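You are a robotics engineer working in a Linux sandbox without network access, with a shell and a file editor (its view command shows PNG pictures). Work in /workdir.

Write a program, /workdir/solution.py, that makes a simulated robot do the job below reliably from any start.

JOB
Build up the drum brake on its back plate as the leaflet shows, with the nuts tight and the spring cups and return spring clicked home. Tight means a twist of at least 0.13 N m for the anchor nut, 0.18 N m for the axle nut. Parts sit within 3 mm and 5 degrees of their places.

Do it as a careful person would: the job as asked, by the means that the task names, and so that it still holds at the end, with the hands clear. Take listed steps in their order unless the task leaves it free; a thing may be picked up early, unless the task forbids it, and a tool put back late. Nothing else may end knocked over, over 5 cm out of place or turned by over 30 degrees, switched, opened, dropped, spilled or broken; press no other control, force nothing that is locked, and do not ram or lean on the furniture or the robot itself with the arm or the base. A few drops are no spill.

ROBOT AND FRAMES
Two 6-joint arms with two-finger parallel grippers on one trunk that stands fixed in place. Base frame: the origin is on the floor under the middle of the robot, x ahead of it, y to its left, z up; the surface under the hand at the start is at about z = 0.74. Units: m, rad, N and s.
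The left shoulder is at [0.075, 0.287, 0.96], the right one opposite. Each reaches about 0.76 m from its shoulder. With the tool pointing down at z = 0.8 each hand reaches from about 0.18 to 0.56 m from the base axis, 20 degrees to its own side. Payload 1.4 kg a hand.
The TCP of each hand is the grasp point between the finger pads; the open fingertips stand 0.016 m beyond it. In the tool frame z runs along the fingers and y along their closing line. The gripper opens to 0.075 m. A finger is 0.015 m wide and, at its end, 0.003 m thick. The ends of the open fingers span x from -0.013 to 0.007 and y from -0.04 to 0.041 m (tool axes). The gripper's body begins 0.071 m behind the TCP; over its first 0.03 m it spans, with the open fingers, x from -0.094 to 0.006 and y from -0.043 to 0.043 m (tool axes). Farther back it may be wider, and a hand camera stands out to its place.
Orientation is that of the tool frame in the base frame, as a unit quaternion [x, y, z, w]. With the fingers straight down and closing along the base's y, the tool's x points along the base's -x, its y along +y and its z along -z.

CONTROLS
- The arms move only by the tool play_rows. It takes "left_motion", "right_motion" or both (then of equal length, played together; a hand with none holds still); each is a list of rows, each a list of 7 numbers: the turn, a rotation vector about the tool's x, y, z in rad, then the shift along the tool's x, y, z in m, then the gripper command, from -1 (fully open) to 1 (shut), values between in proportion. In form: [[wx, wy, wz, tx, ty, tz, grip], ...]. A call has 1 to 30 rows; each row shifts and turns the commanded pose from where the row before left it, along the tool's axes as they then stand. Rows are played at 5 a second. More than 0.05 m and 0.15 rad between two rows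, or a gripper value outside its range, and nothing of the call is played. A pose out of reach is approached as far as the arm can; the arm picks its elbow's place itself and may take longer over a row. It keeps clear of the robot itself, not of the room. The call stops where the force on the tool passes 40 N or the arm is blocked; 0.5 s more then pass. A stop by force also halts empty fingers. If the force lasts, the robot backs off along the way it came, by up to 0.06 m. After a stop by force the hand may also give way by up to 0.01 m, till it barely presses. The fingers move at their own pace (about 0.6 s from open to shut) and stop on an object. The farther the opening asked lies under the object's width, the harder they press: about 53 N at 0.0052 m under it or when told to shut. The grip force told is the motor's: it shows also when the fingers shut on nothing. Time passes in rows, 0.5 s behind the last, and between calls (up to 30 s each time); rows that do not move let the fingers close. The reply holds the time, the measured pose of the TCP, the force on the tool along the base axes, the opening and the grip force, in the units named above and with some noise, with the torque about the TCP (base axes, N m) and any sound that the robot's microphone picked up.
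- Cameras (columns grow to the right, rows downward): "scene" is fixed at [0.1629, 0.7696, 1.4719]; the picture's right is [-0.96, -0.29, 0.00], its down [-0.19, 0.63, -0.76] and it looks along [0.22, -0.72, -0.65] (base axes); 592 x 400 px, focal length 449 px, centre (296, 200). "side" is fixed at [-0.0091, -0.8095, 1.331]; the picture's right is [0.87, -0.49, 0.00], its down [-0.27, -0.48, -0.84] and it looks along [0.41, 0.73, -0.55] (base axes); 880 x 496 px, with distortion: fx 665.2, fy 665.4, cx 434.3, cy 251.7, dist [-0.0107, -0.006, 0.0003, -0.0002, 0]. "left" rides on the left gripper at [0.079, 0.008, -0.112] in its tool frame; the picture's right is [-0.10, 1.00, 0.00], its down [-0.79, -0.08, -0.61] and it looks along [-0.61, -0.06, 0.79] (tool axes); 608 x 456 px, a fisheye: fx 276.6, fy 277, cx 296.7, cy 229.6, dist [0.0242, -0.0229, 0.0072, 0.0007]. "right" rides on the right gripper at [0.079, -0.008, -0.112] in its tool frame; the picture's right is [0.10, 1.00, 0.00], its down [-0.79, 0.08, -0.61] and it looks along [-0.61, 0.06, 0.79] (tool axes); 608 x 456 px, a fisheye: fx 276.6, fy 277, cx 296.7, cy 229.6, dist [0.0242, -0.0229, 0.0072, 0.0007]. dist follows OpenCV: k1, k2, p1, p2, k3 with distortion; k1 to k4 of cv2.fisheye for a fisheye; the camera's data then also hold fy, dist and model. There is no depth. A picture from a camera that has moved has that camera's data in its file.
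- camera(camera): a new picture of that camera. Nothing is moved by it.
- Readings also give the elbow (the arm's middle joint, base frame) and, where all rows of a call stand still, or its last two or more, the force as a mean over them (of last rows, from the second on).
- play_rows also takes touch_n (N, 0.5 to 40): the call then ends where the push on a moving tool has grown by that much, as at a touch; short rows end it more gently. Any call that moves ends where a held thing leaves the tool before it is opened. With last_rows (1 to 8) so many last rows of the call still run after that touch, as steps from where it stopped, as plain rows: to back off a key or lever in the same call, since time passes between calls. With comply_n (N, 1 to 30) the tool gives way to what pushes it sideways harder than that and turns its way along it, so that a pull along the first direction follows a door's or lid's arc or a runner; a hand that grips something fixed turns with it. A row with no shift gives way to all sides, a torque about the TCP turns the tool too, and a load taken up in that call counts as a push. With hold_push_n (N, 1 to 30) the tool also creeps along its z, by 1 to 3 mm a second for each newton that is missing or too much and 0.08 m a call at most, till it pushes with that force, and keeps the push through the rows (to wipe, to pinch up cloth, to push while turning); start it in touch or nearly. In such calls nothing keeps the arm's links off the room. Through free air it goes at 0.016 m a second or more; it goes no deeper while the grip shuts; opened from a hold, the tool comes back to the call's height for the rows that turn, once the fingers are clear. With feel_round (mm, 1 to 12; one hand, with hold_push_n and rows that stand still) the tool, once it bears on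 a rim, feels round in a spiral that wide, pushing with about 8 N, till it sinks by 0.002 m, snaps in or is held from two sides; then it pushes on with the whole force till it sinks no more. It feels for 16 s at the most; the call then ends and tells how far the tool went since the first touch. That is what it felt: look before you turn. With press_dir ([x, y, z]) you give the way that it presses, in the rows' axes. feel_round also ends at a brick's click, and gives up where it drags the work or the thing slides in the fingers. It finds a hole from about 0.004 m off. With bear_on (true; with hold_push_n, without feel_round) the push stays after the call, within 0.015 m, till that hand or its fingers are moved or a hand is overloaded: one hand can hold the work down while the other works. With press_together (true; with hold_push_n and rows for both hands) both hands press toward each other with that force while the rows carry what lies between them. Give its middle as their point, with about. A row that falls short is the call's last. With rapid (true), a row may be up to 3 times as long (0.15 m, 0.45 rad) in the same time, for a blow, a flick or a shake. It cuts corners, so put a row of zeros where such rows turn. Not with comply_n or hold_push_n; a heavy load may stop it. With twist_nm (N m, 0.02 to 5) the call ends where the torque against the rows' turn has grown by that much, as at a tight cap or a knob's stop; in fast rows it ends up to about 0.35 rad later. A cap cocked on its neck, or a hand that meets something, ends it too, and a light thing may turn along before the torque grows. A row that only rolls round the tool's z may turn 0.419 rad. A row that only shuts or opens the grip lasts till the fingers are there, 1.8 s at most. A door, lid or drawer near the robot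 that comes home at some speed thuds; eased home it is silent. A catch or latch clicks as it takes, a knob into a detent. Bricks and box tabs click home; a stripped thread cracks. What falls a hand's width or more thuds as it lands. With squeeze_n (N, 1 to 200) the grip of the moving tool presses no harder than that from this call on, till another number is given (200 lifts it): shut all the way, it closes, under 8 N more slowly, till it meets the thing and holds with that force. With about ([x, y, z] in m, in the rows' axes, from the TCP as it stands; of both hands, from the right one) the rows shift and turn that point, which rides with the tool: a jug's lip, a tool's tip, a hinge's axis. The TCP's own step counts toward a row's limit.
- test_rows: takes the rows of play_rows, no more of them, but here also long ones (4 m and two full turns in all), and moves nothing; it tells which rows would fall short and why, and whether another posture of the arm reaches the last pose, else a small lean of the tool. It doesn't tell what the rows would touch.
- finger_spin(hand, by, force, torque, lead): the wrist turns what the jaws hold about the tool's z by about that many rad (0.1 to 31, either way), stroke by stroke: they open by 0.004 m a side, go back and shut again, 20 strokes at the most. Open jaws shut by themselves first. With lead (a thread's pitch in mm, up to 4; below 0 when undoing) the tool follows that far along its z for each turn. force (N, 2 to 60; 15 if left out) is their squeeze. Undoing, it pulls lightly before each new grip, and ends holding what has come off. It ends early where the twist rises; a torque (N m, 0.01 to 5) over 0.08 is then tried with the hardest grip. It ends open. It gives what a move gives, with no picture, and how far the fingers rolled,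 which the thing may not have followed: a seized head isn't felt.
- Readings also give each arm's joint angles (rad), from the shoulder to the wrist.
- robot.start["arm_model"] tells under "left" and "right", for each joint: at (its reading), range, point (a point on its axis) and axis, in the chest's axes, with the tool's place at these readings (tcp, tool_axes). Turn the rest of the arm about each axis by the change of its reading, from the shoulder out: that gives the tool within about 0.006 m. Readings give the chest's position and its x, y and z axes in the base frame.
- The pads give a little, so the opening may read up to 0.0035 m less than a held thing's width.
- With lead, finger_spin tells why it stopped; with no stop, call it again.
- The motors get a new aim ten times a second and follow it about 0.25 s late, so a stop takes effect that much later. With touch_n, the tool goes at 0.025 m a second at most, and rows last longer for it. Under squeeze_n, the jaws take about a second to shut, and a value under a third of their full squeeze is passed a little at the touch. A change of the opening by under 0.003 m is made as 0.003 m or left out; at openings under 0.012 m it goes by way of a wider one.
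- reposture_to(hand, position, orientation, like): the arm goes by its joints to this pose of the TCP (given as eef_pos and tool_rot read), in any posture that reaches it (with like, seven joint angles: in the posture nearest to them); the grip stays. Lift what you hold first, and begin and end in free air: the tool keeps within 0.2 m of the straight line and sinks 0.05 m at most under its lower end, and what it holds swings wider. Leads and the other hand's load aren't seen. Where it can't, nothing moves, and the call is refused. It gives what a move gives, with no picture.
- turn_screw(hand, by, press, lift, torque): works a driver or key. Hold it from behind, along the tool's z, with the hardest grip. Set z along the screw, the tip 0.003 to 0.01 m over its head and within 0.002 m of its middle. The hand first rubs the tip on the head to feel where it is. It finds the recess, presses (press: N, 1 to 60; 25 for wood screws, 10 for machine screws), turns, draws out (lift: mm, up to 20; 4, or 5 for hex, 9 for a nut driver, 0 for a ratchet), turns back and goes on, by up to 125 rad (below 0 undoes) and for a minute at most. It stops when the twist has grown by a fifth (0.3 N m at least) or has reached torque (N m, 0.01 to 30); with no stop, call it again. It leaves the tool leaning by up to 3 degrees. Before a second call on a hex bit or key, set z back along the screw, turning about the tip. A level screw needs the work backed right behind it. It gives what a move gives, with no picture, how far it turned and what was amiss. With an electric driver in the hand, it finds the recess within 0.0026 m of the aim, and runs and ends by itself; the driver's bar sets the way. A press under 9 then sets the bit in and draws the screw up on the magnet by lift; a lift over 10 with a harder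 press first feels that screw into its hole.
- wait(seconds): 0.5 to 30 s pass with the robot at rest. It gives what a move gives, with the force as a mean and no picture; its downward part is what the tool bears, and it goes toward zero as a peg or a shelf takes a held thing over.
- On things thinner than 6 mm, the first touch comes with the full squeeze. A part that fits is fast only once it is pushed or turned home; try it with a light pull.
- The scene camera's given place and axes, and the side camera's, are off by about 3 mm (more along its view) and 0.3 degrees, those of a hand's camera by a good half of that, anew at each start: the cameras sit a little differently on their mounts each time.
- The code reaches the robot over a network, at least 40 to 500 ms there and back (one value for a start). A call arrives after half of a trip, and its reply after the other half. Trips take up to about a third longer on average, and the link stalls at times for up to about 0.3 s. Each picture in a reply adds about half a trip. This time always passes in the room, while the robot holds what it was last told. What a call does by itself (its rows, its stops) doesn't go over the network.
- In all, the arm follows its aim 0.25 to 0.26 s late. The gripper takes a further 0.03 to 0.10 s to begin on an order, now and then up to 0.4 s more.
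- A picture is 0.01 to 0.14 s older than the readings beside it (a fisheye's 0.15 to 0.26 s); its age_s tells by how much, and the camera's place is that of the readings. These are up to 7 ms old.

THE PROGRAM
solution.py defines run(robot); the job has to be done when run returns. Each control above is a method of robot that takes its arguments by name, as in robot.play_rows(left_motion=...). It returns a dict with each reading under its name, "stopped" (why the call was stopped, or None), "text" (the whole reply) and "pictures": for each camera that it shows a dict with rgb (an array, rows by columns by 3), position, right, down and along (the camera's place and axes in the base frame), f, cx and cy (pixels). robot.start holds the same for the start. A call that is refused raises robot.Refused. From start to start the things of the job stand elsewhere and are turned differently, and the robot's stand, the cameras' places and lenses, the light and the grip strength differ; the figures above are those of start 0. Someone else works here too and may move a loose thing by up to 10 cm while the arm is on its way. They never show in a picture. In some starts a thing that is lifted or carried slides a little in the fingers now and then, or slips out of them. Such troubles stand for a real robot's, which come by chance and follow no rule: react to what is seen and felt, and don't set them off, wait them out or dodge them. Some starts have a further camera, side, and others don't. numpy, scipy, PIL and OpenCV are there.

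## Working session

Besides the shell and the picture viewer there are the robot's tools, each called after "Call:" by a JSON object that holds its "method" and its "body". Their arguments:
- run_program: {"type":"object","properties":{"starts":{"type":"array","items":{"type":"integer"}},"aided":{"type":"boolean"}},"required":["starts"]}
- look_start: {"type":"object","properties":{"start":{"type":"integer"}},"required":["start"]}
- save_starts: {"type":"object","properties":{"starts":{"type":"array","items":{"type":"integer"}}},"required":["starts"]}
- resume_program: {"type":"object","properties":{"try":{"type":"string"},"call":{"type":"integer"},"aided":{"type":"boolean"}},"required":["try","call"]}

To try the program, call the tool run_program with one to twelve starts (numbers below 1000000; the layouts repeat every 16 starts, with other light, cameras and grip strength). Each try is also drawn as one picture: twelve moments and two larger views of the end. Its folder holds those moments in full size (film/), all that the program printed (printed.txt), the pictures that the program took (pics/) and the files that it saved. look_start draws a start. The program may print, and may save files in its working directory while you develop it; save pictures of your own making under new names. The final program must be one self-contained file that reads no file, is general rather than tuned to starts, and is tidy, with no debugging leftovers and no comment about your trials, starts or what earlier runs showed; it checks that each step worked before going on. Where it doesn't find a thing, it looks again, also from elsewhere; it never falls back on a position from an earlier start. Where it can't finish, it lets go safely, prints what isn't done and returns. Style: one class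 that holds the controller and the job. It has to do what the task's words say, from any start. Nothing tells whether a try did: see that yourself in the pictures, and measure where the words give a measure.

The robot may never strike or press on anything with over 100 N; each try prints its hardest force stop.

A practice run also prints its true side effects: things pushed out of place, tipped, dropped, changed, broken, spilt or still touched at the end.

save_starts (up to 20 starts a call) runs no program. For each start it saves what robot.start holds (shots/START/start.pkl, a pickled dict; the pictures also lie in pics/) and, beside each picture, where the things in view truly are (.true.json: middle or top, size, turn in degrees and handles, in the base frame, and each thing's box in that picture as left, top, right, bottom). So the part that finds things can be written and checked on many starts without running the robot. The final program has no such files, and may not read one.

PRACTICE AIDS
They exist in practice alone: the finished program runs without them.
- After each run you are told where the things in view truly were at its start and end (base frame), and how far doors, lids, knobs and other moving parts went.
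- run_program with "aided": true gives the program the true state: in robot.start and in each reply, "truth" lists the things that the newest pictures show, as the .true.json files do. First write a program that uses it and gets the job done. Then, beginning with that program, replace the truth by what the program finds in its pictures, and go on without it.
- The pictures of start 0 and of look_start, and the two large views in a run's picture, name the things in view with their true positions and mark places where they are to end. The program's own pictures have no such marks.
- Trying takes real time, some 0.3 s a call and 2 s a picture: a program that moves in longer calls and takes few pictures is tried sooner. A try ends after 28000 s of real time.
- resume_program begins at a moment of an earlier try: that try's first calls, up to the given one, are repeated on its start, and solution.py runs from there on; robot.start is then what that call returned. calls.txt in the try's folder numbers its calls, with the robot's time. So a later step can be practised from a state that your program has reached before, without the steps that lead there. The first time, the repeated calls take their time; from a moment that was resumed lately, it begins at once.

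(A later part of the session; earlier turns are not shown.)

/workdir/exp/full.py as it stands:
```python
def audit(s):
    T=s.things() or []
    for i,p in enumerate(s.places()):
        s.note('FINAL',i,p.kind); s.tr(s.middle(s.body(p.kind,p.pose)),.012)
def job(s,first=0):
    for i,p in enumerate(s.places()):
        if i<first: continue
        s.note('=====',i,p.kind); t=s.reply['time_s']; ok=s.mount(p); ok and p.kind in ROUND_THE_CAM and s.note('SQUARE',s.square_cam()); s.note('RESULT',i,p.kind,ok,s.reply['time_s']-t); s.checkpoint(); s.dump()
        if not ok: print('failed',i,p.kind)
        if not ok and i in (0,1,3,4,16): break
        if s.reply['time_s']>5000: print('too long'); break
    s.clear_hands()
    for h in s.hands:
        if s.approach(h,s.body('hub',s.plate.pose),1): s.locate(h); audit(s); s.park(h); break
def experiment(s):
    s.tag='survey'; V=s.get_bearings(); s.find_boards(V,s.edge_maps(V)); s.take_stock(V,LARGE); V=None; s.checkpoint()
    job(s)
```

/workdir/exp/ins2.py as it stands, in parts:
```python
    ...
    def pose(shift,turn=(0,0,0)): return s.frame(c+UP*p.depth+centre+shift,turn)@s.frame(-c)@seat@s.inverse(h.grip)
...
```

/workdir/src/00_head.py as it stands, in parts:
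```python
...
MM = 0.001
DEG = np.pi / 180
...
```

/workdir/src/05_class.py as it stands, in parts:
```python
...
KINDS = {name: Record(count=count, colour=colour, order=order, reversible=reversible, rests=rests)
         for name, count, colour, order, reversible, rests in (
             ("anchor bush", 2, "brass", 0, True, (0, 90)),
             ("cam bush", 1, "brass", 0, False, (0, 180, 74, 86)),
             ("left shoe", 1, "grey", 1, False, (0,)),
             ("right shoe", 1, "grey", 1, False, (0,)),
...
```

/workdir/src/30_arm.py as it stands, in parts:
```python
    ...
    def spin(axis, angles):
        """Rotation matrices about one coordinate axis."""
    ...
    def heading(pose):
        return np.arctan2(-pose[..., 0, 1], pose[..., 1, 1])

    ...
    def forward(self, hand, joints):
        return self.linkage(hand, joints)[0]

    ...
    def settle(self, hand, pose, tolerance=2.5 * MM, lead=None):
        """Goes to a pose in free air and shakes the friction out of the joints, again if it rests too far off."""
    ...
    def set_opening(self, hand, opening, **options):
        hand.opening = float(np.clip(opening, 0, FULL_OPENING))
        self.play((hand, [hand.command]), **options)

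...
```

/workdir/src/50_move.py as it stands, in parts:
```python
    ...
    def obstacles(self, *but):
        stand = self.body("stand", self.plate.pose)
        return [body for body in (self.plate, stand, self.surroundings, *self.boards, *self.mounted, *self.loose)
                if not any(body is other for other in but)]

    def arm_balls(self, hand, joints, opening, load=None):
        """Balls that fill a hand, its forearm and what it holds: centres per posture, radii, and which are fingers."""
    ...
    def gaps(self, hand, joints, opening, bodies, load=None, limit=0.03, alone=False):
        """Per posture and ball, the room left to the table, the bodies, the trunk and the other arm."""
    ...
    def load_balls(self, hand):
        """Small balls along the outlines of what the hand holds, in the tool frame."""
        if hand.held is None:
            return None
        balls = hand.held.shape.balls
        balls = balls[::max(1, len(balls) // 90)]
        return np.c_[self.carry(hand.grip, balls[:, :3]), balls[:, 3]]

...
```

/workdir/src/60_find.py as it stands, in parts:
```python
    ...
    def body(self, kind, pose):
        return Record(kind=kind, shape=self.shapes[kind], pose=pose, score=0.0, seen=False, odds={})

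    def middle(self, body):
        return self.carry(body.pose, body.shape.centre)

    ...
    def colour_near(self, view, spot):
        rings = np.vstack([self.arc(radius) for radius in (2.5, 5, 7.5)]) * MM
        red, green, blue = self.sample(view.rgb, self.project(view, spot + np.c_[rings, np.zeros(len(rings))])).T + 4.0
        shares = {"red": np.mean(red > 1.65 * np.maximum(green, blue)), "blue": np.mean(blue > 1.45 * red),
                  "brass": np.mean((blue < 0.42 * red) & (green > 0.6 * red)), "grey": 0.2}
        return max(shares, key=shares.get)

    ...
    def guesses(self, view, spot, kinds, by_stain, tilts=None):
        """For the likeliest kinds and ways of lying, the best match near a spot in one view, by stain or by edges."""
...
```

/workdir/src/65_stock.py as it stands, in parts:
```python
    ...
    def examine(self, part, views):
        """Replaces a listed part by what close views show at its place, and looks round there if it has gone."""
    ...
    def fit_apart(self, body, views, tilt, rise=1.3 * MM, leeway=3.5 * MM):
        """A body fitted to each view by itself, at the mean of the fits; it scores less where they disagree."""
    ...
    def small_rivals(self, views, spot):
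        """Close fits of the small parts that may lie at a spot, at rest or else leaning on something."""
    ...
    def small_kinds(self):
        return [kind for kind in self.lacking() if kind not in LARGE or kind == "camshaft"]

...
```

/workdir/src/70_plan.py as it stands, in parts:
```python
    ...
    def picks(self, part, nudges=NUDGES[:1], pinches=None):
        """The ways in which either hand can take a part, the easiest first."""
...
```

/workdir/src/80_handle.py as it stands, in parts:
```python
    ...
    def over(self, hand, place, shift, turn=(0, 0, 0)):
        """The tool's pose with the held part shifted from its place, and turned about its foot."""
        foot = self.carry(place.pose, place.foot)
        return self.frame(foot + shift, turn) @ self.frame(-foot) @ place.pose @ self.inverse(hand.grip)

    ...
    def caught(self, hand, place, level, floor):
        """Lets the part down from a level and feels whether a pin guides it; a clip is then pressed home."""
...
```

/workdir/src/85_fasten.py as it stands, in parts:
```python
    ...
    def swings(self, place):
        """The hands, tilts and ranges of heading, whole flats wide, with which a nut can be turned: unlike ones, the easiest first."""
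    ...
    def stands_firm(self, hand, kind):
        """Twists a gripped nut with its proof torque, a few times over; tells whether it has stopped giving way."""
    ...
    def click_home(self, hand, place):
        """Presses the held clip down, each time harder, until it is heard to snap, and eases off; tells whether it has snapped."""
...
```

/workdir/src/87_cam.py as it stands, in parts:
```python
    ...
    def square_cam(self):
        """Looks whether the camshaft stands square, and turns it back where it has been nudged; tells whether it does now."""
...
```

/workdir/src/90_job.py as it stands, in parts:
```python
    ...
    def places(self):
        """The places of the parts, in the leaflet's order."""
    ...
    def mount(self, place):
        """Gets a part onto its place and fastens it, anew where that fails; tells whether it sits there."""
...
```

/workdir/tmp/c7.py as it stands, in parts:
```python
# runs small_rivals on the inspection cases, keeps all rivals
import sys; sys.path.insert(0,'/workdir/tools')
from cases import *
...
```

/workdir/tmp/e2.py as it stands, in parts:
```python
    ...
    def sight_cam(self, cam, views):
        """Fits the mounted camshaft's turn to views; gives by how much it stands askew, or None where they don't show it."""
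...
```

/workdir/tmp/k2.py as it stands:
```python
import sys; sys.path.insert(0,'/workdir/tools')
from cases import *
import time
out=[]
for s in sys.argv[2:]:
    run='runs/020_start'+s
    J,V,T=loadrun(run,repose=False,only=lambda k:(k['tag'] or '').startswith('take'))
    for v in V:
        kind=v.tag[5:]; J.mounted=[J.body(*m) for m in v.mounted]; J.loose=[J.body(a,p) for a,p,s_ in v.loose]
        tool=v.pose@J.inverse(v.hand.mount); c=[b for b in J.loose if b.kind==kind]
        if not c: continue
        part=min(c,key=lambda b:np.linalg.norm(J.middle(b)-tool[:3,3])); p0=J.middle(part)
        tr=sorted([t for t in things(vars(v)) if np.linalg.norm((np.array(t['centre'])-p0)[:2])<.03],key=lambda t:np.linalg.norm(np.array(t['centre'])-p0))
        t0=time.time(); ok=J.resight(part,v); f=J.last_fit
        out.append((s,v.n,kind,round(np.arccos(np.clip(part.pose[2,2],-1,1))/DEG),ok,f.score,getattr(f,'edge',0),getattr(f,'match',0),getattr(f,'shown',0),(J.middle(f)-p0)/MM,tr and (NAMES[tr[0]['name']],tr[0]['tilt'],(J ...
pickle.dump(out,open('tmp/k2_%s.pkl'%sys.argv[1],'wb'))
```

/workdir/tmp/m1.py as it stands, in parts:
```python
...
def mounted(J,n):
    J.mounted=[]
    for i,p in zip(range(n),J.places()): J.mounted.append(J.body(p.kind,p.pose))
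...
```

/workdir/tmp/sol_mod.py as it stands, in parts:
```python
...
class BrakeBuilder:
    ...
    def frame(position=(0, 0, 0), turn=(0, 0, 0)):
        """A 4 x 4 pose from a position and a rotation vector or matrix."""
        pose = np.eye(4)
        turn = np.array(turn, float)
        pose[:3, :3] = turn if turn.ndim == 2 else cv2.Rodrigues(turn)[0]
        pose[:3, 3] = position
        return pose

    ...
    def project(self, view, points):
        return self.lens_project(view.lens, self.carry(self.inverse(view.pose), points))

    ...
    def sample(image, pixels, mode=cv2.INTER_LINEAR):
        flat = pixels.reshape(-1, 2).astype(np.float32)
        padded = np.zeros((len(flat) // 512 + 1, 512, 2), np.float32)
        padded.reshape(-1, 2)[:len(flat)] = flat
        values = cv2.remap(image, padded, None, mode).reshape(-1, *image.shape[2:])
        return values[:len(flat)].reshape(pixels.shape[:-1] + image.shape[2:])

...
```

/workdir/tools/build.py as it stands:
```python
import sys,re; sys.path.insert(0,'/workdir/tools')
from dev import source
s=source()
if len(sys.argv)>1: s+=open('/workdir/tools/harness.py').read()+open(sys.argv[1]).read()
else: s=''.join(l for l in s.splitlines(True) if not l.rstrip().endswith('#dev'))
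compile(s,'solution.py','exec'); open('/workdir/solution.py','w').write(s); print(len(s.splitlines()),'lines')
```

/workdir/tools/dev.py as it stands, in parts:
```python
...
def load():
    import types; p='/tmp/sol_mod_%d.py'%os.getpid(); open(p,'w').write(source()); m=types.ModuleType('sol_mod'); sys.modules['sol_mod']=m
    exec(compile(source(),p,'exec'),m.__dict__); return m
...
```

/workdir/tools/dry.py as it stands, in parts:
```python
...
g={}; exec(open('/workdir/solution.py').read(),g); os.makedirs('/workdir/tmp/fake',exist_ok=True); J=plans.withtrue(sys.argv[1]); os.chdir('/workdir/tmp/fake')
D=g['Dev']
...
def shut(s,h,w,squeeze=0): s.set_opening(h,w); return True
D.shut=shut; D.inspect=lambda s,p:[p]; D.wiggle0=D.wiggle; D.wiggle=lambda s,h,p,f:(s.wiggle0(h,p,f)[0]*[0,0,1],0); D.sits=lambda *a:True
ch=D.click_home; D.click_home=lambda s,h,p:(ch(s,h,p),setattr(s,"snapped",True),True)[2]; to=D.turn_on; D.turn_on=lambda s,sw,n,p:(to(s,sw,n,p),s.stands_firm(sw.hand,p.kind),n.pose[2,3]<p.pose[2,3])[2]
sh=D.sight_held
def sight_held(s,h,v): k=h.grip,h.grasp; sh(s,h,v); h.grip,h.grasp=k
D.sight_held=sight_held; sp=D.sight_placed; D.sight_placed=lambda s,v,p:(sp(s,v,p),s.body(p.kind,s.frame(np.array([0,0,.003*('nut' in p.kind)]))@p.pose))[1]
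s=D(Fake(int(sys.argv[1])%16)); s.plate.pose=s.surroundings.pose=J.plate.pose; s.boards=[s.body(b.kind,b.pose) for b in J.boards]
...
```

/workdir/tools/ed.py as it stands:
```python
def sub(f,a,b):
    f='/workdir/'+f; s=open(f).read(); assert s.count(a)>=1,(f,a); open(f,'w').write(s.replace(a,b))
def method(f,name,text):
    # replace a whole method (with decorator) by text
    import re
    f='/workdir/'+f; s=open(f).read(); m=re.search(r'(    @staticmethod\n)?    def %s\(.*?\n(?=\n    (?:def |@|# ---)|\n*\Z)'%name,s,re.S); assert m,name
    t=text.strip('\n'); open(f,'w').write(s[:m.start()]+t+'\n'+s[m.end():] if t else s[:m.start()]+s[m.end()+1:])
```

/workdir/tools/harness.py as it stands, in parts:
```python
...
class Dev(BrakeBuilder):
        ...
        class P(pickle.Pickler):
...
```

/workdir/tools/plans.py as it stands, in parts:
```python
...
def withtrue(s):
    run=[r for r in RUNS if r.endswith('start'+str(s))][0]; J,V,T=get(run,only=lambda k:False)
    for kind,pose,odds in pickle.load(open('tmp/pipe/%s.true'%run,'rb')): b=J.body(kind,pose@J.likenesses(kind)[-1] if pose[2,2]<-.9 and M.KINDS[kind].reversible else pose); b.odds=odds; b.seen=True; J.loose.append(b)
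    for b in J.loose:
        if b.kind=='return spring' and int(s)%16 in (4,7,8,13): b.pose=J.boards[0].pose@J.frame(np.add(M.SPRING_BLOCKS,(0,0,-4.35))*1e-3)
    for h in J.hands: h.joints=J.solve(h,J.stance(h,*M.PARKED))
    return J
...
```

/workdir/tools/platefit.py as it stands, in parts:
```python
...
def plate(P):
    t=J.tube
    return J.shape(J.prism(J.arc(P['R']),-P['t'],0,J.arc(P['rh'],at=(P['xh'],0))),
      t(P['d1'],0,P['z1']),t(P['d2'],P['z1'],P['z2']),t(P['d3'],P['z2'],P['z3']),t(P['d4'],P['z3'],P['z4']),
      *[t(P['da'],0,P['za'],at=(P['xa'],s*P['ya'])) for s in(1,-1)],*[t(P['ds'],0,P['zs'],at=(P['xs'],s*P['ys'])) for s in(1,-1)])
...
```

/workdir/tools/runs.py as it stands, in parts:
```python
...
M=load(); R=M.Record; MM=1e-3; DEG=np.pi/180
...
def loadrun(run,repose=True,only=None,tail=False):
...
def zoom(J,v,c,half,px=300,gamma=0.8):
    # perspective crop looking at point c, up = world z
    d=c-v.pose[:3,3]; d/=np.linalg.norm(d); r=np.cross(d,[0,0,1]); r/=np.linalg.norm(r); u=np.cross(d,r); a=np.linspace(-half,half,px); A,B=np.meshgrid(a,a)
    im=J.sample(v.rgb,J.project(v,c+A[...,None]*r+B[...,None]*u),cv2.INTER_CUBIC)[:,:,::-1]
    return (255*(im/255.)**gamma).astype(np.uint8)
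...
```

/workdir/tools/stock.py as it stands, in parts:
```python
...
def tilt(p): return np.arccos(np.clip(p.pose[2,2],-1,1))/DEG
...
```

```bash
cd /workdir; export OMP_NUM_THREADS=1 OPENBLAS_NUM_THREADS=1; cat tools/harness.py; python - <<'E'
import sys; sys.path.insert(0,'/workdir/tools')
from ed import *
sub('tools/dry.py','D.turn_on=lambda s,sw,n,p:(to(s,sw,n,p),s.stands_firm(sw.hand,p.kind),n.pose[2,3]<p.pose[2,3])[2]','D.turn_on=lambda s,sw,n,p:(to(s,sw,n,p),s.stands_firm(sw.hand,p.kind),n.left<1e-4)[2]\nso=D.set_opening\ndef set_opening(s,h,o,**k):\n    so(s,h,o,**k)\n    if o==0 and k.get("squeeze_n")==15: h.width=.03\nD.set_opening=set_opening; stk=D.stroke; D.stroke=lambda s,*a:(stk(s,*a),False)[1]\nsc=D.sight_cam; asks=[]\ndef sight_cam(s,cam,v):\n    k=cam.pose; sc(s,cam,v); cam.pose=k; asks.append(0); a=(0.2 if len(asks)%2 else 0)\n    cam.pose=s.frame(k[:3,3],s.spin(2,s.heading(s.plate.pose)+np.pi/2+a)); cam.pose=s.frame(k[:3,3],s.spin(2,np.pi/2+a)); return a\nD.sight_cam=sight_cam')
sub('tools/dry.py','ok=s.mount(p); ','ok=s.mount(p); ok and p.kind in g["ROUND_THE_CAM"] and print("sq",s.square_cam(),end=" "); ')
sub('tools/dry.py','(s.wiggle0(h,p,f)[0]*[0,0,1],0)','(s.wiggle0(h,p,f)[0]*[0,0,1],0)')
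E
python tools/build.py exp/full.py; (python tmp/c7.py 0; python tmp/c7.py 1) > tmp/o1.txt 2>&1 &
time RS=1 timeout 560 python tools/dry.py 35 2>&1 | tail -12 | cut -c1-1500
```

```text
# ---------------------------------------------------------------- development harness
import pickle, time, os, sys, traceback
cv2.setNumThreads(1)
def fmt(a):
    if isinstance(a,(float,np.floating)): return '%.3g'%a if abs(a)<100 else '%.0f'%a
    if isinstance(a,np.ndarray): return '['+' '.join('%.4g'%round(x,4) if np.abs(a).max()<1 and a.size!=6 else '%.2f'%x for x in a.ravel())+']'
    return str(a)
class Proxy:
    def __init__(s,r,job,first=0): s.r=r; s.n=first; s.job=job; s.start=r.start; s.Refused=r.Refused; s.truth=r.start.get('truth'); s.txt=open('replies.txt','w')
    def __getattr__(s,k):
        def f(**kw):
            out=getattr(s.r,k)(**kw); s.n+=1; s.truth=out.get('truth') or s.truth
            if k!='camera':
                s.txt.write('#%d %s %s\n%s\n'%(s.n,k,{a:(len(b) if isinstance(b,list) and len(b)!=3 else b) for a,b in kw.items()},'\n'.join(l for l in out['text'].split('\n') if not l.startswith(('left_','right_','chest','truth'))))); s.txt.flush()
            return out
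        return f
class Dev(BrakeBuilder):
    def __init__(s,robot):
        s.logf=open('log.txt','w'); s.t0=time.time(); s.kept=[]; BrakeBuilder.__init__(s,Proxy(robot,s))
    def note(s,*a): s.logf.write('%d %.0f %.0f '%(s.robot.n,s.reply['time_s'],time.time()-s.t0)+' '.join(map(fmt,a))+'\n'); s.logf.flush()
    def keep(s,v):
        v.n=s.robot.n; h=v.hand
        s.kept.append(dict(n=v.n,hand=h.name,joints=v.joints,lag=v.lag,width=v.width,pose=v.pose.copy(),tag=getattr(s,'tag',None),held=h.held and h.held.kind,grip=h.grip,grasp=h.grasp,local=h.local,truth=s.robot.truth,mounted=[(b.kind,b.pose.copy()) for b in s.mounted],loose=[(b.kind,b.pose.copy(),b.seen) for b in s.loose]))
    def dump(s):
        pickle.dump(dict(kept=s.kept,boards=[(b.kind,b.pose) for b in s.boards],plate=s.plate.pose,hands={h.name:(h.model,h.mount) for h in s.hands},sightings=[{**vars(x),'hand':x.hand.name} for x in s.sightings]),open('state.pkl','wb'))
    def checkpoint(s,**extra):
        for p in s.loose+s.mounted+[h.held for h in s.hands if h.held]: p.__dict__.pop('views',None)
        class P(pickle.Pickler):
            def persistent_id(_,o): return next((k for k,v in s.shapes.items() if v is o),None) if isinstance(o,Record) else None
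        P(open('ck%d.pkl'%s.robot.n,'wb')).dump(({k:v for k,v in vars(s).items() if k not in('robot','shapes','logf','t0','kept','reply','odd')},extra)); s.note('CHECKPOINT',s.robot.n,getattr(s,'tag',''))
    def restore(s,run,n):
        class U(pickle.Unpickler):
            def persistent_load(_,k): return s.shapes[k]
        d,extra=U(open('/workdir/runs/%s/ck%d.pkl'%(run,n),'rb')).load(); vars(s).update(d); s.robot.n=n; s.take_reply(s.robot.start); return extra
    def tr(s,point,r=.03):
        T=[t for t in (s.things() or []) if np.linalg.norm(np.array(t['centre'])-point)<r] if s.robot.truth else []
        for t in T: s.note('  TRUE',t['name'],(np.array(t['centre'])-point)/MM,t.get('tilt'),t.get('yaw'))
    def things(s):
        t=s.robot.truth; return t['things'] if isinstance(t,dict) else t
def run(robot):
    job=Dev(robot)
    try: experiment(job)
    except Exception: job.note(traceback.format_exc()); print(traceback.format_exc()[-150:])
    job.note('end',job.reply['time_s'],time.process_time()); job.dump()
def LAYOUT(s):
    import re
    m=re.search(r'start(\d+)',os.getcwd())
    if m: return int(m.group(1))%16
    d=[np.linalg.norm([np.subtract(pickle.load(open('/workdir/shots/%d/start.pkl'%i,'rb'))[k],s.robot.start[k]) for k in('left_eef_pos','right_eef_pos')]) for i in range(16)]
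    return int(np.argmin(d))
2681 lines
22 22 128.60000000000002
anchor bush True 63 2; anchor bush True 65 2; cam bush False 1137 27; left shoe True 110 3; right shoe True 110 2; camshaft False 1191 23; roller False 1152 26; Traceback (most recent call last):
  File "/workdir/tools/dry.py", line 29, in <module>
    s.note('=====',i,p.kind); t=s.reply['time_s']; t0=time.process_time(); ok=s.mount(p); ok and p.kind in g["ROUND_THE_CAM"] and print("sq",s.square_cam(),end=" "); print(p.kind,ok,round(s.reply['time_s']-t),round(time.process_time()-t0),end='; ',flush=True)
                                                                                                                                             ~~~~~~~~~~~~^^
  File "<string>", line 2430, in square_cam
StopIteration
real	1m59.302s
user	2m1.056s
sys	0m3.170s
```

```bash
cd /workdir; sed -n '/===== 2 /,/===== 3/p' tmp/fake/log.txt | grep -v -E " (settle|route) " | head -30 | cut -c1-160
```

```text
143 257 30 ===== 2 cam bush
143 257 32 plan cam bush ('right', 0.0, 15) False
149 272 32 held cam bush [-0.02 -0.01 -0.09 -0.02 -0.08 -0.08] [0.50 1.06 -1.05 0.17 0.02 -0.15]
152 280 32 held cam bush [-0.02 -0.01 -0.09 -0.02 -0.08 -0.08] [0.50 1.06 -1.05 0.17 0.02 -0.15]
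152 280 32 offset [-0.00 0.00 22.00]
154 284 33 held cam bush [-0.02 -0.01 -0.09 -0.02 -0.08 -0.08] [0.50 1.06 -1.05 0.17 0.02 -0.15]
154 284 33 offset [-0.00 0.00 6.00]
156 292 33 touched [-7.41 -3.20 -16.00] [-0.8638 -0.5038 0]
157 299 33 swept [-10.15 -4.79 -22.51]
158 301 33 lowered [-15.20 -7.18 -2.02] 6
160 304 33 held cam bush [-0.02 -0.01 -0.09 -0.02 -0.08 -0.08] [0.50 1.06 -1.05 0.17 0.02 -0.15]
162 312 33 touched [-8.45 -1.02 -14.50] [0.5038 -0.8638 0]
163 319 33 swept [-10.15 -4.79 -22.51]
164 321 33 lowered [-15.20 -7.18 -2.02] 6
166 324 33 held cam bush [-0.02 -0.01 -0.09 -0.02 -0.08 -0.08] [0.50 1.06 -1.05 0.17 0.02 -0.15]
168 332 33 pecked [-7.51 -3.55 -16.44]
169 334 33 lowered [-12.56 -5.93 -2.10] 6
171 338 33 held cam bush [-0.02 -0.01 -0.09 -0.02 -0.08 -0.08] [0.50 1.06 -1.05 0.17 0.02 -0.15]
173 345 33 touched [-7.40 -3.21 -16.18] [-0.8638 -0.5038 0]
174 352 33 swept [-10.10 -4.78 -22.73]
175 354 33 lowered [-11.69 -5.15 -2.13] 6
177 357 33 held cam bush [-0.02 -0.01 -0.09 -0.02 -0.08 -0.08] [0.50 1.06 -1.05 0.17 0.02 -0.15]
179 365 33 touched [-8.48 -1.03 -14.34] [0.5038 -0.8638 0]
180 372 33 swept [-10.18 -4.80 -22.29]
181 374 33 lowered [-18.70 -9.20 -1.91] 6
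183 377 33 held cam bush [-0.02 -0.01 -0.09 -0.02 -0.08 -0.08] [0.50 1.06 -1.05 0.17 0.02 -0.15]
185 385 33 touched [-6.17 -5.92 -14.70] [-0.5038 0.8638 0]
186 391 33 swept [-10.15 -4.79 -22.51]
187 393 33 lowered [-15.20 -7.18 -2.02] 6
189 396 34 held cam bush [-0.02 -0.01 -0.09 -0.02 -0.08 -0.08] [0.50 1.06 -1.05 0.17 0.02 -0.15]
```

```bash
cd /workdir; export OMP_NUM_THREADS=1 OPENBLAS_NUM_THREADS=1; python - <<'E'
import sys; sys.path.insert(0,'/workdir/tools')
from ed import *
sub('tools/dry.py','sh=D.sight_held\n','ca=D.caught\ndef caught(s,h,p,l,f):\n    ca(s,h,p,l,f); p.pin=np.array([0,0,f]); s.settle(h,s.over(h,p,np.array([0,0,max(f,l-.012)]))); s.snapped=True\n    if p.kind in g["CLIPS"]: s.snapped=False; s.click_home(h,p)\n    return True\nD.caught=caught\nsh=D.sight_held\n')
E
time timeout 560 python tools/dry.py 35 2>&1 | tail -12 | cut -c1-1500; grep -E " (swing|turn cam|ran down|route .* [46])" tmp/fake/log.txt | cut -c1-120 | head -30; cat tmp/o1.txt
```

```text
anchor bush True 68 2; anchor bush True 70 2; cam bush True 54 3; left shoe True 72 2; right shoe True 71 2; sq True camshaft True 104 7; sq True roller True 91 7; sq True roller True 91 8; link True 58 2; anchor nut True 447 3; anchor nut True 453 6; steady spring True 73 2; steady spring True 72 2; cup True 65 1; cup True 66 2; sq True return spring True 158 17; hub True 105 3; washer True 70 2; axle nut True 600 3; 
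7 17 1 route right 4.47 3
97 265 9 route left 4.38 3
147 410 16 turn cam right 0.0286 30.7 15 9
179 495 20 route right 6.12 3
183 501 24 turn cam right 0.0618 33.1 20 9
195 531 27 route right 4.97 3
220 593 32 turn cam right 0.0618 33.1 20 9
230 619 33 route right 4.67 3
279 748 38 swing right 10 -51.7 180 0.595
279 748 38 route right 4.28 3
407 1125 39 ran down True 0.0925
409 1131 40 route left 4.08 3
416 1149 42 route left -9.61 6
430 1192 43 swing right 10 -57.5 180 0.594
431 1199 44 route right 4.25 3
560 1577 45 ran down True 0.0684
637 1790 51 route left 4.63 3
700 1981 64 route right 4.25 3
702 1985 67 turn cam right 0.0618 33.1 20 9
712 2011 69 route right 4.67 3
759 2139 74 route right 4.02 3
803 2255 76 swing right 15 -30.4 120 0.797
803 2255 76 route right 4.4 3
1002 2787 77 ran down True -0.378
Traceback (most recent call last):
  File "/workdir/tmp/c7.py", line 18, in <module>
    J.fit_apart=spy; t0=time.time(); found=J.examine(J.loose[c['index']],V)
                                           ~~~~~~~~~^^^^^^^^^^^^^^^^^^^^^^^
  File "/tmp/sol_mod_16904.py", line 1627, in examine
    if part.odds[part.kind] > 0.3 and not any(other.kind in part.odds for other in found):
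       ~~~~~~~~~^^^^^^^^^^^
KeyError: 'anchor bush'
Traceback (most recent call last):
  File "/workdir/tmp/c7.py", line 18, in <module>
    J.fit_apart=spy; t0=time.time(); found=J.examine(J.loose[c['index']],V)
                                           ~~~~~~~~~^^^^^^^^^^^^^^^^^^^^^^^
  File "/tmp/sol_mod_16899.py", line 1627, in examine
    if part.odds[part.kind] > 0.3 and not any(other.kind in part.odds for other in found):
       ~~~~~~~~~^^^^^^^^^^^
KeyError: 'anchor bush'
real	1m18.018s
user	1m17.187s
sys	0m0.816s
```

```bash
cd /workdir; export OMP_NUM_THREADS=1 OPENBLAS_NUM_THREADS=1; sed -i 's/if part.odds\[part.kind\] > 0.3 and/if part.odds.get(part.kind, 0) > 0.3 and/' src/65_stock.py; (python tmp/c7.py 0; python tmp/c7.py 1) > tmp/o1.txt 2>&1 &
cd /workdir; awk '$1>=407 && $1<=432' tmp/fake/log.txt | cut -c1-170; grep -h " route " tmp/fake/log.txt | awk '$6<2' | head; cat tools/plans.py | head -30
```

```text
407 1125 39 proof 2.06 30.8 [0 0 0]
407 1125 39 ran down True 0.0925
408 1128 39 ===== 10 anchor nut
408 1128 40 plan anchor nut ('left', 0.78, 45) False
408 1128 40 route right 5 3
409 1131 40 route left 4.08 3
411 1140 40 settle left [-0.00 -0.00 0.00 -0.00 -0.00 -0.00] [-0.0002 0.0004 0.0001]
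413 1146 40 settle left [-0.00 0.00 0.00 -0.00 -0.00 -0.00] [-0 0.0002 -0.0001]
416 1149 40 held anchor nut [-0.00 -0.04 -0.06 -0.06 -0.12 -0.08] [0.51 0.11 0.35 0.00 -0.03 0.03]
416 1149 42 route left -9.61 6
418 1162 42 settle left [-0.00 -0.00 0.00 -0.00 0.00 -0.00] [-0.0001 0.0003 0.0001]
419 1162 42 held anchor nut [-0.00 -0.04 -0.06 -0.06 -0.12 -0.08] [0.51 0.11 0.35 0.00 -0.03 0.03]
419 1162 42 offset [-0.00 0.00 22.00]
420 1166 42 settle left [0.00 -0.00 0.00 0.00 0.00 0.00] [-0.0001 0 0.0001]
421 1166 42 held anchor nut [-0.00 -0.04 -0.06 -0.06 -0.12 -0.08] [0.51 0.11 0.35 0.00 -0.03 0.03]
421 1166 42 offset [-0.00 0.00 6.00]
422 1171 42 settle left [0.00 0.00 -0.00 0.00 -0.00 0.00] [-0.0001 -0.0002 0.0001]
423 1174 42 touched [-3.55 5.11 -18.36] [-0.9661 -0.258 0]
424 1181 42 swept [-8.89 5.26 -29.26]
425 1183 42 lowered [-13.13 7.72 -4.42] 7
426 1187 42 settle left [0.00 0.00 -0.00 0.00 -0.00 0.00] [0 -0.0006 0.0001]
426 1187 42 PUT True
430 1192 42 check anchor nut [-0.0837 -0.0951 -0.0735 -0.0747 -0.0507] [0.58 -0.13 12.39] [0.0009 0.0048 0.1333]
430 1192 43 swing right 10 -57.5 180 0.594
430 1192 44 route left -12.6 3
431 1199 44 route right 4.25 3
34 88 4 route right 1.44 3
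145 407 13 route right 1.06 3
165 456 19 route right 0.466 3
183 501 24 route right 1.84 3
220 593 32 route right 1.85 3
416 1149 42 route left -9.61 6
430 1192 44 route left -12.6 3
665 1875 57 route left 1.27 3
702 1985 67 route right 1.84 3
778 2190 75 route right 1.76 3
import sys; sys.path.insert(0,'/workdir/tools')
from stock import *
import time
def withtrue(s):
    run=[r for r in RUNS if r.endswith('start'+str(s))][0]; J,V,T=get(run,only=lambda k:False)
    for kind,pose,odds in pickle.load(open('tmp/pipe/%s.true'%run,'rb')): b=J.body(kind,pose@J.likenesses(kind)[-1] if pose[2,2]<-.9 and M.KINDS[kind].reversible else pose); b.odds=odds; b.seen=True; J.loose.append(b)
    for b in J.loose:
        if b.kind=='return spring' and int(s)%16 in (4,7,8,13): b.pose=J.boards[0].pose@J.frame(np.add(M.SPRING_BLOCKS,(0,0,-4.35))*1e-3)
    for h in J.hands: h.joints=J.solve(h,J.stance(h,*M.PARKED))
    return J
if __name__=='__main__':
  only=os.environ.get('ONLY')
  for s in sys.argv[1:]:
    J=withtrue(s); out=[]; t0=time.time()
    for p in J.places():
        part=max([b for b in J.loose if b.kind==p.kind],key=lambda b:.2*abs(b.pose[2,2])-.3*np.linalg.norm(J.middle(b)-p.pose[:3,3]))
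        if not only or any(o in p.kind for o in only.split(',')):
            pick,stage=J.best_plan(part,p); n=1
            near=min(J.hands,key=lambda h:np.linalg.norm(h.shoulder-J.middle(part)))
            if not pick: out.append('%s(t%.0f) NONE[%d]'%(p.kind,tilt(part),len(J.picks(part,M.NUDGES))))
            elif stage is not None or J.least>1.6 or pick.hand is not near and J.tilt(pick.pose)>40*DEG or only: out.append('%s(t%.0f) %s%s t%.0f s%.1f/%.1f%s'%(p.kind,tilt(part),pick.hand.name[0],'' if pick.hand is near else 'X',J.tilt(pick.pose)/DEG,pick.strain,J.least,'' if stage is None else ' via%d'%n))
        J.loose=[b for b in J.loose if b is not part]; J.mounted.append(J.body(p.kind,p.pose))
    print('L%d'%(int(s)%16),J.plate.pose[:2,3].round(2),'%.0fs'%(time.time()-t0),'; '.join(out),flush=True)
```

```bash
cd /workdir; export OMP_NUM_THREADS=1 OPENBLAS_NUM_THREADS=1; python - <<'E'
import sys; sys.path.insert(0,'/workdir/tools')
from ed import *
sub('tools/dry.py','sh=D.sight_held\n','''pa=D.passage
def passage(s,h,a,b):
    lack,legs=pa(s,h,a,b)
    if lack>.003 and os.environ.get('LACK'):
        J_=np.vstack([legs[0][0],np.linspace(*legs[1][0],25),legs[2][0]]); room=s.gaps(h,J_,h.opening,s.obstacles(),s.load_balls(h))[0]; i,j=np.unravel_index(room.argmin(),room.shape); c,r,f=s.arm_balls(h,J_[i],h.opening,s.load_balls(h))
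        print('\\nLACK',s.tag,h.name,round(lack*1e3,1),'room',(room.min()*1e3).round(1),'ends',(room[[0,-1]].min(1)*1e3).round(1),i,len(legs[0][0]),len(J_),'ball',j,len(r),r[j],c[j].round(3),'from',a[:3,3].round(2),'to',b[:3,3].round(2),'top',s.forward(h,legs[1][0])[:,2,3].round(2),'head',round(s.heading(b)/.01745),round(s.tilt(b)/.01745))
    return lack,legs
D.passage=passage
sh=D.sight_held
''')
E
python tools/build.py exp/full.py; LACK=1 timeout 560 python tools/dry.py 35 2>&1 | grep LACK | cut -c1-260
```

```text
2681 lines
LACK mount anchor nut left 13.0 room 12.0 ends [17.3 15.4] 30 6 34 ball 340 344 0.055 [0.137 0.093 1.132] from [0.44 0.08 0.81] to [ 0.37 -0.1   0.86] top [0.9 0.9] head -165 -45
LACK mount anchor nut left 9.6 room 15.4 ends [30.  15.4] 26 2 29 ball 340 344 0.055 [0.14  0.084 1.12 ] from [0.36 0.2  1.  ] to [ 0.37 -0.1   0.86] top [1.   0.86] head -165 -45
LACK mount anchor nut left 9.6 room 15.4 ends [30.  15.4] 26 2 29 ball 340 344 0.055 [0.14  0.084 1.12 ] from [0.4  0.05 1.  ] to [ 0.37 -0.1   0.86] top [1.   0.86] head -165 -45
LACK mount anchor nut left 9.6 room 15.4 ends [30.  15.4] 26 2 29 ball 340 344 0.055 [0.14  0.084 1.12 ] from [0.3  0.4  0.98] to [ 0.37 -0.1   0.86] top [0.98 0.86] head -165 -45
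LACK check anchor nut left 12.6 room 12.4 ends [12.4 30. ] 0 2 29 ball 196 200 0.055 [0.137 0.093 1.131] from [ 0.37 -0.1   0.89] to [0.3  0.4  0.98] top [0.89 0.98] head 15 5
LACK check anchor nut left 12.6 room 12.4 ends [12.4 30. ] 0 2 29 ball 196 200 0.055 [0.137 0.093 1.131] from [ 0.37 -0.1   0.89] to [0.36 0.2  1.  ] top [0.89 1.  ] head -10 5
LACK check anchor nut left 12.6 room 12.4 ends [12.4 30. ] 0 2 29 ball 196 200 0.055 [0.137 0.093 1.131] from [ 0.37 -0.1   0.89] to [0.4  0.05 1.  ] top [0.89 1.  ] head -30 10
LACK check anchor nut left 12.6 room 12.4 ends [12.4 30. ] 0 2 29 ball 196 200 0.055 [0.137 0.093 1.131] from [ 0.37 -0.1   0.89] to [0.3  0.4  0.98] top [0.89 0.98] head 15 5
```

```bash
cd /workdir; export OMP_NUM_THREADS=1 OPENBLAS_NUM_THREADS=1; cat > tmp/m2.py <<'E'
import sys; sys.path.insert(0,'/workdir/tools')
from plans import *
from itertools import islice
for s in (32,33,34,35,36,37,22,39,40,41,26,27,44,45,46,31):
    J=withtrue(s); out=[]; J.loose=[b for b in J.loose if b.kind=='hub']
    for p in J.places():
        if 'nut' in p.kind: out.append(' '.join('%s t%.0f s%.0f %.1f;'%(w.hand.name[0],w.tilt/DEG,w.span/DEG,w.cost) for w in islice(J.swings(p),3)))
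        J.mounted.append(J.body(p.kind,p.pose))
        if p.kind=='hub': J.loose=[]
        if p.kind in('camshaft','return spring'):
            cam=[b for b in J.mounted if b.kind=='camshaft'][0]; P=J.picks(cam,M.NUDGES,M.CAM_PINCHES); out.append('cam %d %.1f'%(len(P),P[0].strain if P else 99))
    print('L%d'%(s%16),J.plate.pose[:2,3].round(2),' | '.join(out),flush=True)
E
time python tmp/m2.py; cat tmp/o1.txt
```

```text
L0 [ 0.41 -0.03] cam 208 0.0 | r t10 s180 0.6; l t10 s180 0.6; r t25 s180 0.6; | r t10 s180 0.6; l t10 s180 0.6; l t25 s180 0.6; | cam 188 0.1 | r t5 s180 0.7; r t20 s180 0.8; l t20 s120 0.8;
L1 [ 0.46 -0.03] cam 110 0.0 | r t10 s180 0.6; l t10 s180 0.6; r t25 s180 0.6; | r t10 s180 0.6; l t10 s180 0.6; r t25 s180 0.6; | cam 96 0.1 | r t20 s120 0.8; l t30 s120 0.9; r t35 s120 0.9;
L2 [ 0.46 -0.03] cam 104 0.0 | r t10 s180 0.6; l t10 s180 0.6; r t25 s180 0.6; | r t10 s180 0.6; l t10 s180 0.6; r t25 s180 0.6; | cam 90 0.1 | r t20 s120 0.8; l t30 s120 0.9; r t35 s120 0.9;
L3 [ 0.46 -0.08] cam 133 0.0 | r t10 s180 0.6; l t10 s180 0.6; r t25 s180 0.6; | r t10 s180 0.6; r t25 s180 0.6; l t15 s120 0.8; | cam 118 0.1 | r t15 s120 0.8; r t30 s120 0.9; l t40 s120 0.9;
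L4 [ 0.61 -0.08] cam 7 0.7 | r t25 s120 0.8; r t40 s120 0.9; l t48 s120 1.0; | r t15 s120 0.8; r t30 s120 0.9; r t45 s120 1.0; | cam 6 1.8 | r t60 s120 1.2; r t40 s60 1.6; l t55 s60 1.8;
L5 [ 0.51 -0.07] cam 58 0.1 | r t10 s180 0.6; r t25 s180 0.6; l t15 s120 0.8; | r t10 s180 0.6; r t25 s180 0.6; r t40 s180 0.8; | cam 53 0.2 | r t25 s120 0.8; r t40 s120 0.9; r t52 s120 1.1;
L6 [ 0.46 -0.07] cam 123 0.0 | r t10 s180 0.6; l t10 s180 0.6; r t25 s180 0.6; | r t10 s180 0.6; r t25 s180 0.6; l t15 s120 0.8; | cam 107 0.1 | r t15 s120 0.8; r t30 s120 0.9; l t40 s120 0.9;
L7 [ 0.51 -0.08] cam 63 0.1 | r t10 s180 0.6; r t25 s180 0.6; l t15 s120 0.8; | r t10 s180 0.6; r t25 s180 0.6; r t40 s180 0.8; | cam 56 0.2 | r t25 s120 0.8; r t40 s120 0.9; r t52 s120 1.1;
L8 [ 0.51 -0.08] cam 79 0.0 | r t10 s180 0.6; r t25 s180 0.6; l t15 s120 0.8; | r t10 s180 0.6; r t25 s180 0.6; r t10 s120 0.8; | cam 69 0.2 | r t20 s120 0.8; r t35 s120 0.9; r t48 s120 1.0;
L9 [0.51 0.03] cam 60 0.1 | l t10 s180 0.6; l t25 s180 0.6; r t15 s120 0.8; | r t10 s180 0.6; l t10 s180 0.6; l t25 s180 0.6; | cam 52 0.1 | l t30 s120 0.9; r t45 s120 1.0; l t45 s120 1.0;
L10 [ 0.56 -0.07] cam 27 0.2 | r t10 s180 0.6; r t25 s180 0.7; r t10 s120 0.8; | r t10 s180 0.6; r t25 s180 0.6; r t10 s120 0.8; | cam 22 0.3 | r t40 s120 0.9; r t52 s120 1.1; r t25 s60 1.7;
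L11 [0.51 0.07] cam 52 0.1 | l t10 s180 0.6; l t25 s180 0.6; l t40 s180 0.8; | l t10 s180 0.6; l t25 s180 0.6; r t15 s120 0.8; | cam 46 0.1 | l t25 s120 0.8; l t40 s120 0.9; l t52 s120 1.1;
L12 [ 0.46 -0.08] cam 111 0.0 | r t10 s180 0.6; l t10 s180 0.6; l t25 s180 0.6; | r t10 s180 0.6; r t25 s180 0.6; l t15 s120 0.8; | cam 96 0.1 | r t15 s120 0.8; r t30 s120 0.9; l t40 s120 0.9;
L13 [ 0.56 -0.03] cam 22 0.2 | r t20 s120 0.8; l t25 s120 0.8; r t35 s120 0.9; | r t10 s180 0.6; r t25 s180 0.8; r t10 s120 0.9; | cam 20 0.4 | r t52 s120 1.1; r t35 s60 1.6; l t45 s60 1.7;Traceback (most recent call last):
  File "/workdir/tmp/m2.py", line 5, in <module>
    J=withtrue(s); out=[]; J.loose=[b for b in J.loose if b.kind=='hub']
  File "/workdir/tools/plans.py", line 6, in withtrue
    for kind,pose,odds in pickle.load(open('tmp/pipe/%s.true'%run,'rb')): b=J.body(kind,pose@J.likenesses(kind)[-1] if pose[2,2]<-.9 and M.KINDS[kind].reversible else pose); b.odds=odds; b.seen=True; J.loose.append(b)
                                      ~~~~^^^^^^^^^^^^^^^^^^^^^^^^^^^^^
FileNotFoundError: [Errno 2] No such file or directory: 'tmp/pipe/017_start46.true'

real	1m17.505s
user	1m16.392s
sys	0m0.056s
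```

```bash
cd /workdir; export OMP_NUM_THREADS=1 OPENBLAS_NUM_THREADS=1; for i in $(seq 100); do pgrep -f tmp/c7.py >/dev/null || break; sleep 5; done; cat tmp/o1.txt; ls -la tmp/c7_*.pkl; python tmp/c8.py | cut -c1-220
```

```text
-rw-r--r-- 1 agent agent 542165 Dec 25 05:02 tmp/c7_0.pkl
-rw-r--r-- 1 agent agent 521528 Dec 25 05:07 tmp/c7_1.pkl
238 mean time 2.4569562643515965
29 64 non None None | roller/90:0.19(e0.17 m0.79) anchor nut/83L:0.17(e0.26 m0.75) cup/135L:0.14(e0.21 m0.75)
122 67 non None None | anchor nut/90:0.16(e0.23 m0.05) cup/90:0.11(e0.25 m0.06) roller/90:0.05(e0.24 m0.12)
124 67 non None None | cup/90:0.10(e0.10 m0.00) anchor nut/90:0.06(e0.08 m0.00) camshaft/86:0.01(e0.03 m0.00)
190 68 BAD steady spring 0 | cup/0:0.35(e0.23 m0.87) anchor nut/0:0.33(e0.21 m0.87) cup/180:0.32(e0.23 m0.85)
225 69 non None None | anchor nut/90:0.20(e0.21 m0.22) cup/90:0.20(e0.29 m0.11) roller/90:0.15(e0.22 m0.24)
253 70 ok  cup 90 | cup/90:0.35(e0.17 m0.93) cup/107L:0.33(e0.22 m0.92) cup/72L:0.32(e0.22 m0.91)
260 70 non None None | roller/35L:0.25(e0.31 m0.62) roller/60L:0.18(e0.22 m0.77) washer/0:0.14(e0.10 m0.84)
267 70 non None None | anchor nut/90:0.13(e0.18 m0.09) cup/90:0.11(e0.20 m0.05) camshaft/86:0.10(e0.15 m0.12)
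311 72 ok  anchor bush 90 | anchor bush/90:0.27(e0.13 m0.90) anchor bush/70L:0.20(e0.12 m0.89) axle nut/64L:0.13(e0.13 m0.81)
320 72 non None None | camshaft/0:0.11(e0.11 m0.00) camshaft/86:0.06(e0.06 m0.00) washer/0:0.04(e0.04 m0.00)
321 72 non None None | anchor nut/90:0.12(e0.12 m0.00) roller/90:0.09(e0.11 m0.00) cup/180:0.05(e0.09 m0.00)
368 77 non None None | axle nut/90:0.35(e0.23 m0.87) anchor bush/90:0.18(e0.07 m0.87) anchor bush/60L:0.17(e0.10 m0.89)
375 77 non None None | camshaft/24L:0.14(e0.17 m0.81) camshaft/0:0.10(e0.11 m0.74) roller/90:0.06(e0.25 m0.69)
380 77 non None None | camshaft/86:0.41(e0.20 m0.97) cup/90:0.16(e0.11 m0.80) anchor nut/90:0.12(e0.08 m0.79)
382 77 non None None | anchor nut/90:0.19(e0.20 m0.00) cup/90:0.14(e0.19 m0.00) roller/90:0.09(e0.19 m0.00)
416 77 non None None | cup/90:0.13(e0.19 m0.00) anchor nut/90:0.12(e0.14 m0.00) roller/90:0.05(e0.17 m0.00)
156 [[0.274 0.023 0.173]
 [0.364 0.109 0.35 ]
 [0.517 0.194 0.713]
 [0.578 0.254 1.111]
 [0.738 0.682 3.87 ]
 [0.876 0.75  5.491]]
```

```bash
cd /workdir; export OMP_NUM_THREADS=1 OPENBLAS_NUM_THREADS=1; cat > tmp/m3.py <<'E'
import sys; sys.path.insert(0,'/workdir/tools')
from cases import *
C=pickle.load(open('tmp/cases.pkl','rb')); ims=[]
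for i in map(int,sys.argv[1:]):
    c=C[i]; J,V,T=loadrun(c['run'],repose=False,only=lambda k:k['n'] in c['ns']); J.mounted=[J.body(*m) for m in V[0].mounted]
    J.loose=[J.body(a,p) for a,p,s in V[0].loose]; J.lacking=lambda:list(M.KINDS)
    cn=J.colour_near
    def spy(v,s): r=cn(v,s); print('colour',s.round(3),r, J.sample(v.rgb,J.project(v,s[None]))); return r
    J.colour_near=spy; print(c['point'],c['truth']); f=J.examine(J.loose[c['index']],V); print([(x.kind,x.score,J.middle(x)) for x in f])
    ims.append(np.hstack([zoom(J,v,np.array(c['truth']['centre'] if c['truth'] else c['point']),.2) for v in V]))
cv2.imwrite('tmp/m.png',np.vstack(ims))
E
python tmp/m3.py 190
```

```text
[0.632 0.124 0.759] {'name': 'blue steady spring', 'centre': [0.63, 0.125, 0.759], 'size': [0.016, 0.015, 0.014], 'yaw': -90.0, 'tilt': 0, 'foot_top_z': [0.752, 0.766]}
colour [0.627 0.135 0.76 ] grey [[177 136  89]]
colour [0.627 0.135 0.76 ] grey [[29 29 38]]
[('cup', np.float64(0.348529801679661), array([0.634, 0.124, 0.757]))]
```

View /workdir/tmp/m.png

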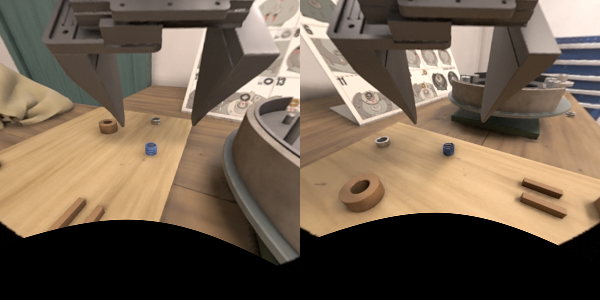

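```bash
cd /workdir; export OMP_NUM_THREADS=1 OPENBLAS_NUM_THREADS=1; python - <<'E'
import sys; sys.path.insert(0,'/workdir/tools')
from ed import *
method('src/65_stock.py','small_rivals','''    def small_rivals(self, views, spot, tried=()):
        """Close fits of the small parts of the colours seen at a spot, at rest or else leaning on something."""
        colours = {self.colour_near(view, spot) for view in views}.difference(tried)
        kinds = [kind for kind in self.small_kinds() if KINDS[kind].colour in colours]
        rivals = []
        for by_stain, tilts, enough in ((True, None, 1), (False, None, 0.3), (True, (25, 55, 125, 155), 0.48)):
            if not any(rival.score > enough for rival in rivals):
                for order in (views, views[::-1])[:len(views)]:
                    for guess in self.guesses(order[0], spot, kinds, by_stain, tilts):
                        rivals.append(self.fit_apart(guess, order, 0.25, 3 * MM) if tilts else self.fit_apart(guess, order, 0))
                        rivals[-1].score -= 0.06 * bool(tilts)
        if rivals and not tried:
            rivals += self.small_rivals(views, self.middle(max(rivals, key=lambda rival: rival.score)), colours)
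        return rivals
''')
E
python tmp/m3.py 190 311 368; (python tmp/k2.py 0 & python tmp/k2.py 1; wait) 2>&1 | tail -30 | cut -c1-200
```

```text
[0.632 0.124 0.759] {'name': 'blue steady spring', 'centre': [0.63, 0.125, 0.759], 'size': [0.016, 0.015, 0.014], 'yaw': -90.0, 'tilt': 0, 'foot_top_z': [0.752, 0.766]}
colour [0.627 0.135 0.76 ] grey [[177 136  89]]
colour [0.627 0.135 0.76 ] grey [[29 29 38]]
colour [0.634 0.124 0.757] blue [[ 77  94 135]]
colour [0.634 0.124 0.757] grey [[31 37 50]]
[('steady spring', np.float64(0.4573192958066651), array([0.632, 0.124, 0.759]))]
[ 0.367 -0.209  0.749] {'name': 'anchor bush', 'centre': [0.372, -0.21, 0.749], 'size': [0.017, 0.017, 0.019], 'yaw': -2.0, 'tilt': 90, 'foot_top_z': [0.736, 0.761]}
colour [ 0.376 -0.21   0.748] brass [[254 211 101]]
colour [ 0.376 -0.21   0.748] brass [[255 237 185]]
colour [ 0.376 -0.207  0.749] brass [[215 163  65]]
colour [ 0.376 -0.207  0.749] brass [[255 244 202]]
[('anchor bush', np.float64(0.2738457658484833), array([ 0.376, -0.207,  0.749]))]
[ 0.649 -0.174  0.755] None
colour [ 0.638 -0.171  0.749] brass [[70 48 11]]
colour [ 0.638 -0.171  0.749] brass [[124  96  44]]
colour [ 0.646 -0.171  0.753] brass [[105  86  68]]
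colour [ 0.646 -0.171  0.753] brass [[128 100  44]]
[('axle nut', np.float64(0.34872090214915424), array([ 0.646, -0.171,  0.753]))]
```

```bash
cd /workdir; export OMP_NUM_THREADS=1 OPENBLAS_NUM_THREADS=1; cat tmp/k2.py | cut -c1-220; ls -la tmp/k2_*.pkl; python - <<'E'
import pickle,numpy as np
O=sum([pickle.load(open('tmp/k2_%d.pkl'%p,'rb')) for p in (0,1)],[]); print(len(O),O[0])
E
```

```text
import sys; sys.path.insert(0,'/workdir/tools')
from cases import *
import time
out=[]
for s in sys.argv[2:]:
    run='runs/020_start'+s
    J,V,T=loadrun(run,repose=False,only=lambda k:(k['tag'] or '').startswith('take'))
    for v in V:
        kind=v.tag[5:]; J.mounted=[J.body(*m) for m in v.mounted]; J.loose=[J.body(a,p) for a,p,s_ in v.loose]
        tool=v.pose@J.inverse(v.hand.mount); c=[b for b in J.loose if b.kind==kind]
        if not c: continue
        part=min(c,key=lambda b:np.linalg.norm(J.middle(b)-tool[:3,3])); p0=J.middle(part)
        tr=sorted([t for t in things(vars(v)) if np.linalg.norm((np.array(t['centre'])-p0)[:2])<.03],key=lambda t:np.linalg.norm(np.array(t['centre'])-p0))
        t0=time.time(); ok=J.resight(part,v); f=J.last_fit
        out.append((s,v.n,kind,round(np.arccos(np.clip(part.pose[2,2],-1,1))/DEG),ok,f.score,getattr(f,'edge',0),getattr(f,'match',0),getattr(f,'shown',0),(J.middle(f)-p0)/MM,tr and (NAMES[tr[0]['name']],tr[0]['tilt'],(J
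pickle.dump(out,open('tmp/k2_%s.pkl'%sys.argv[1],'wb'))
-rw-r--r-- 1 agent agent 5 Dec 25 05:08 tmp/k2_0.pkl
-rw-r--r-- 1 agent agent 5 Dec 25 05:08 tmp/k2_1.pklTraceback (most recent call last):
  File "<stdin>", line 2, in <module>
IndexError: list index out of range
```

```bash
cd /workdir; sed -i 's/>5000: print/>4200: print/' exp/full.py; python tools/build.py exp/full.py; rm -rf tmp/src_bak4; cp -r src tmp/src_bak4; df -h /workdir | tail -1; du -sh runs
```

```text
2683 lines
/dev/vda        252G  5.6G   76G   7% /
3.9G	runs
```

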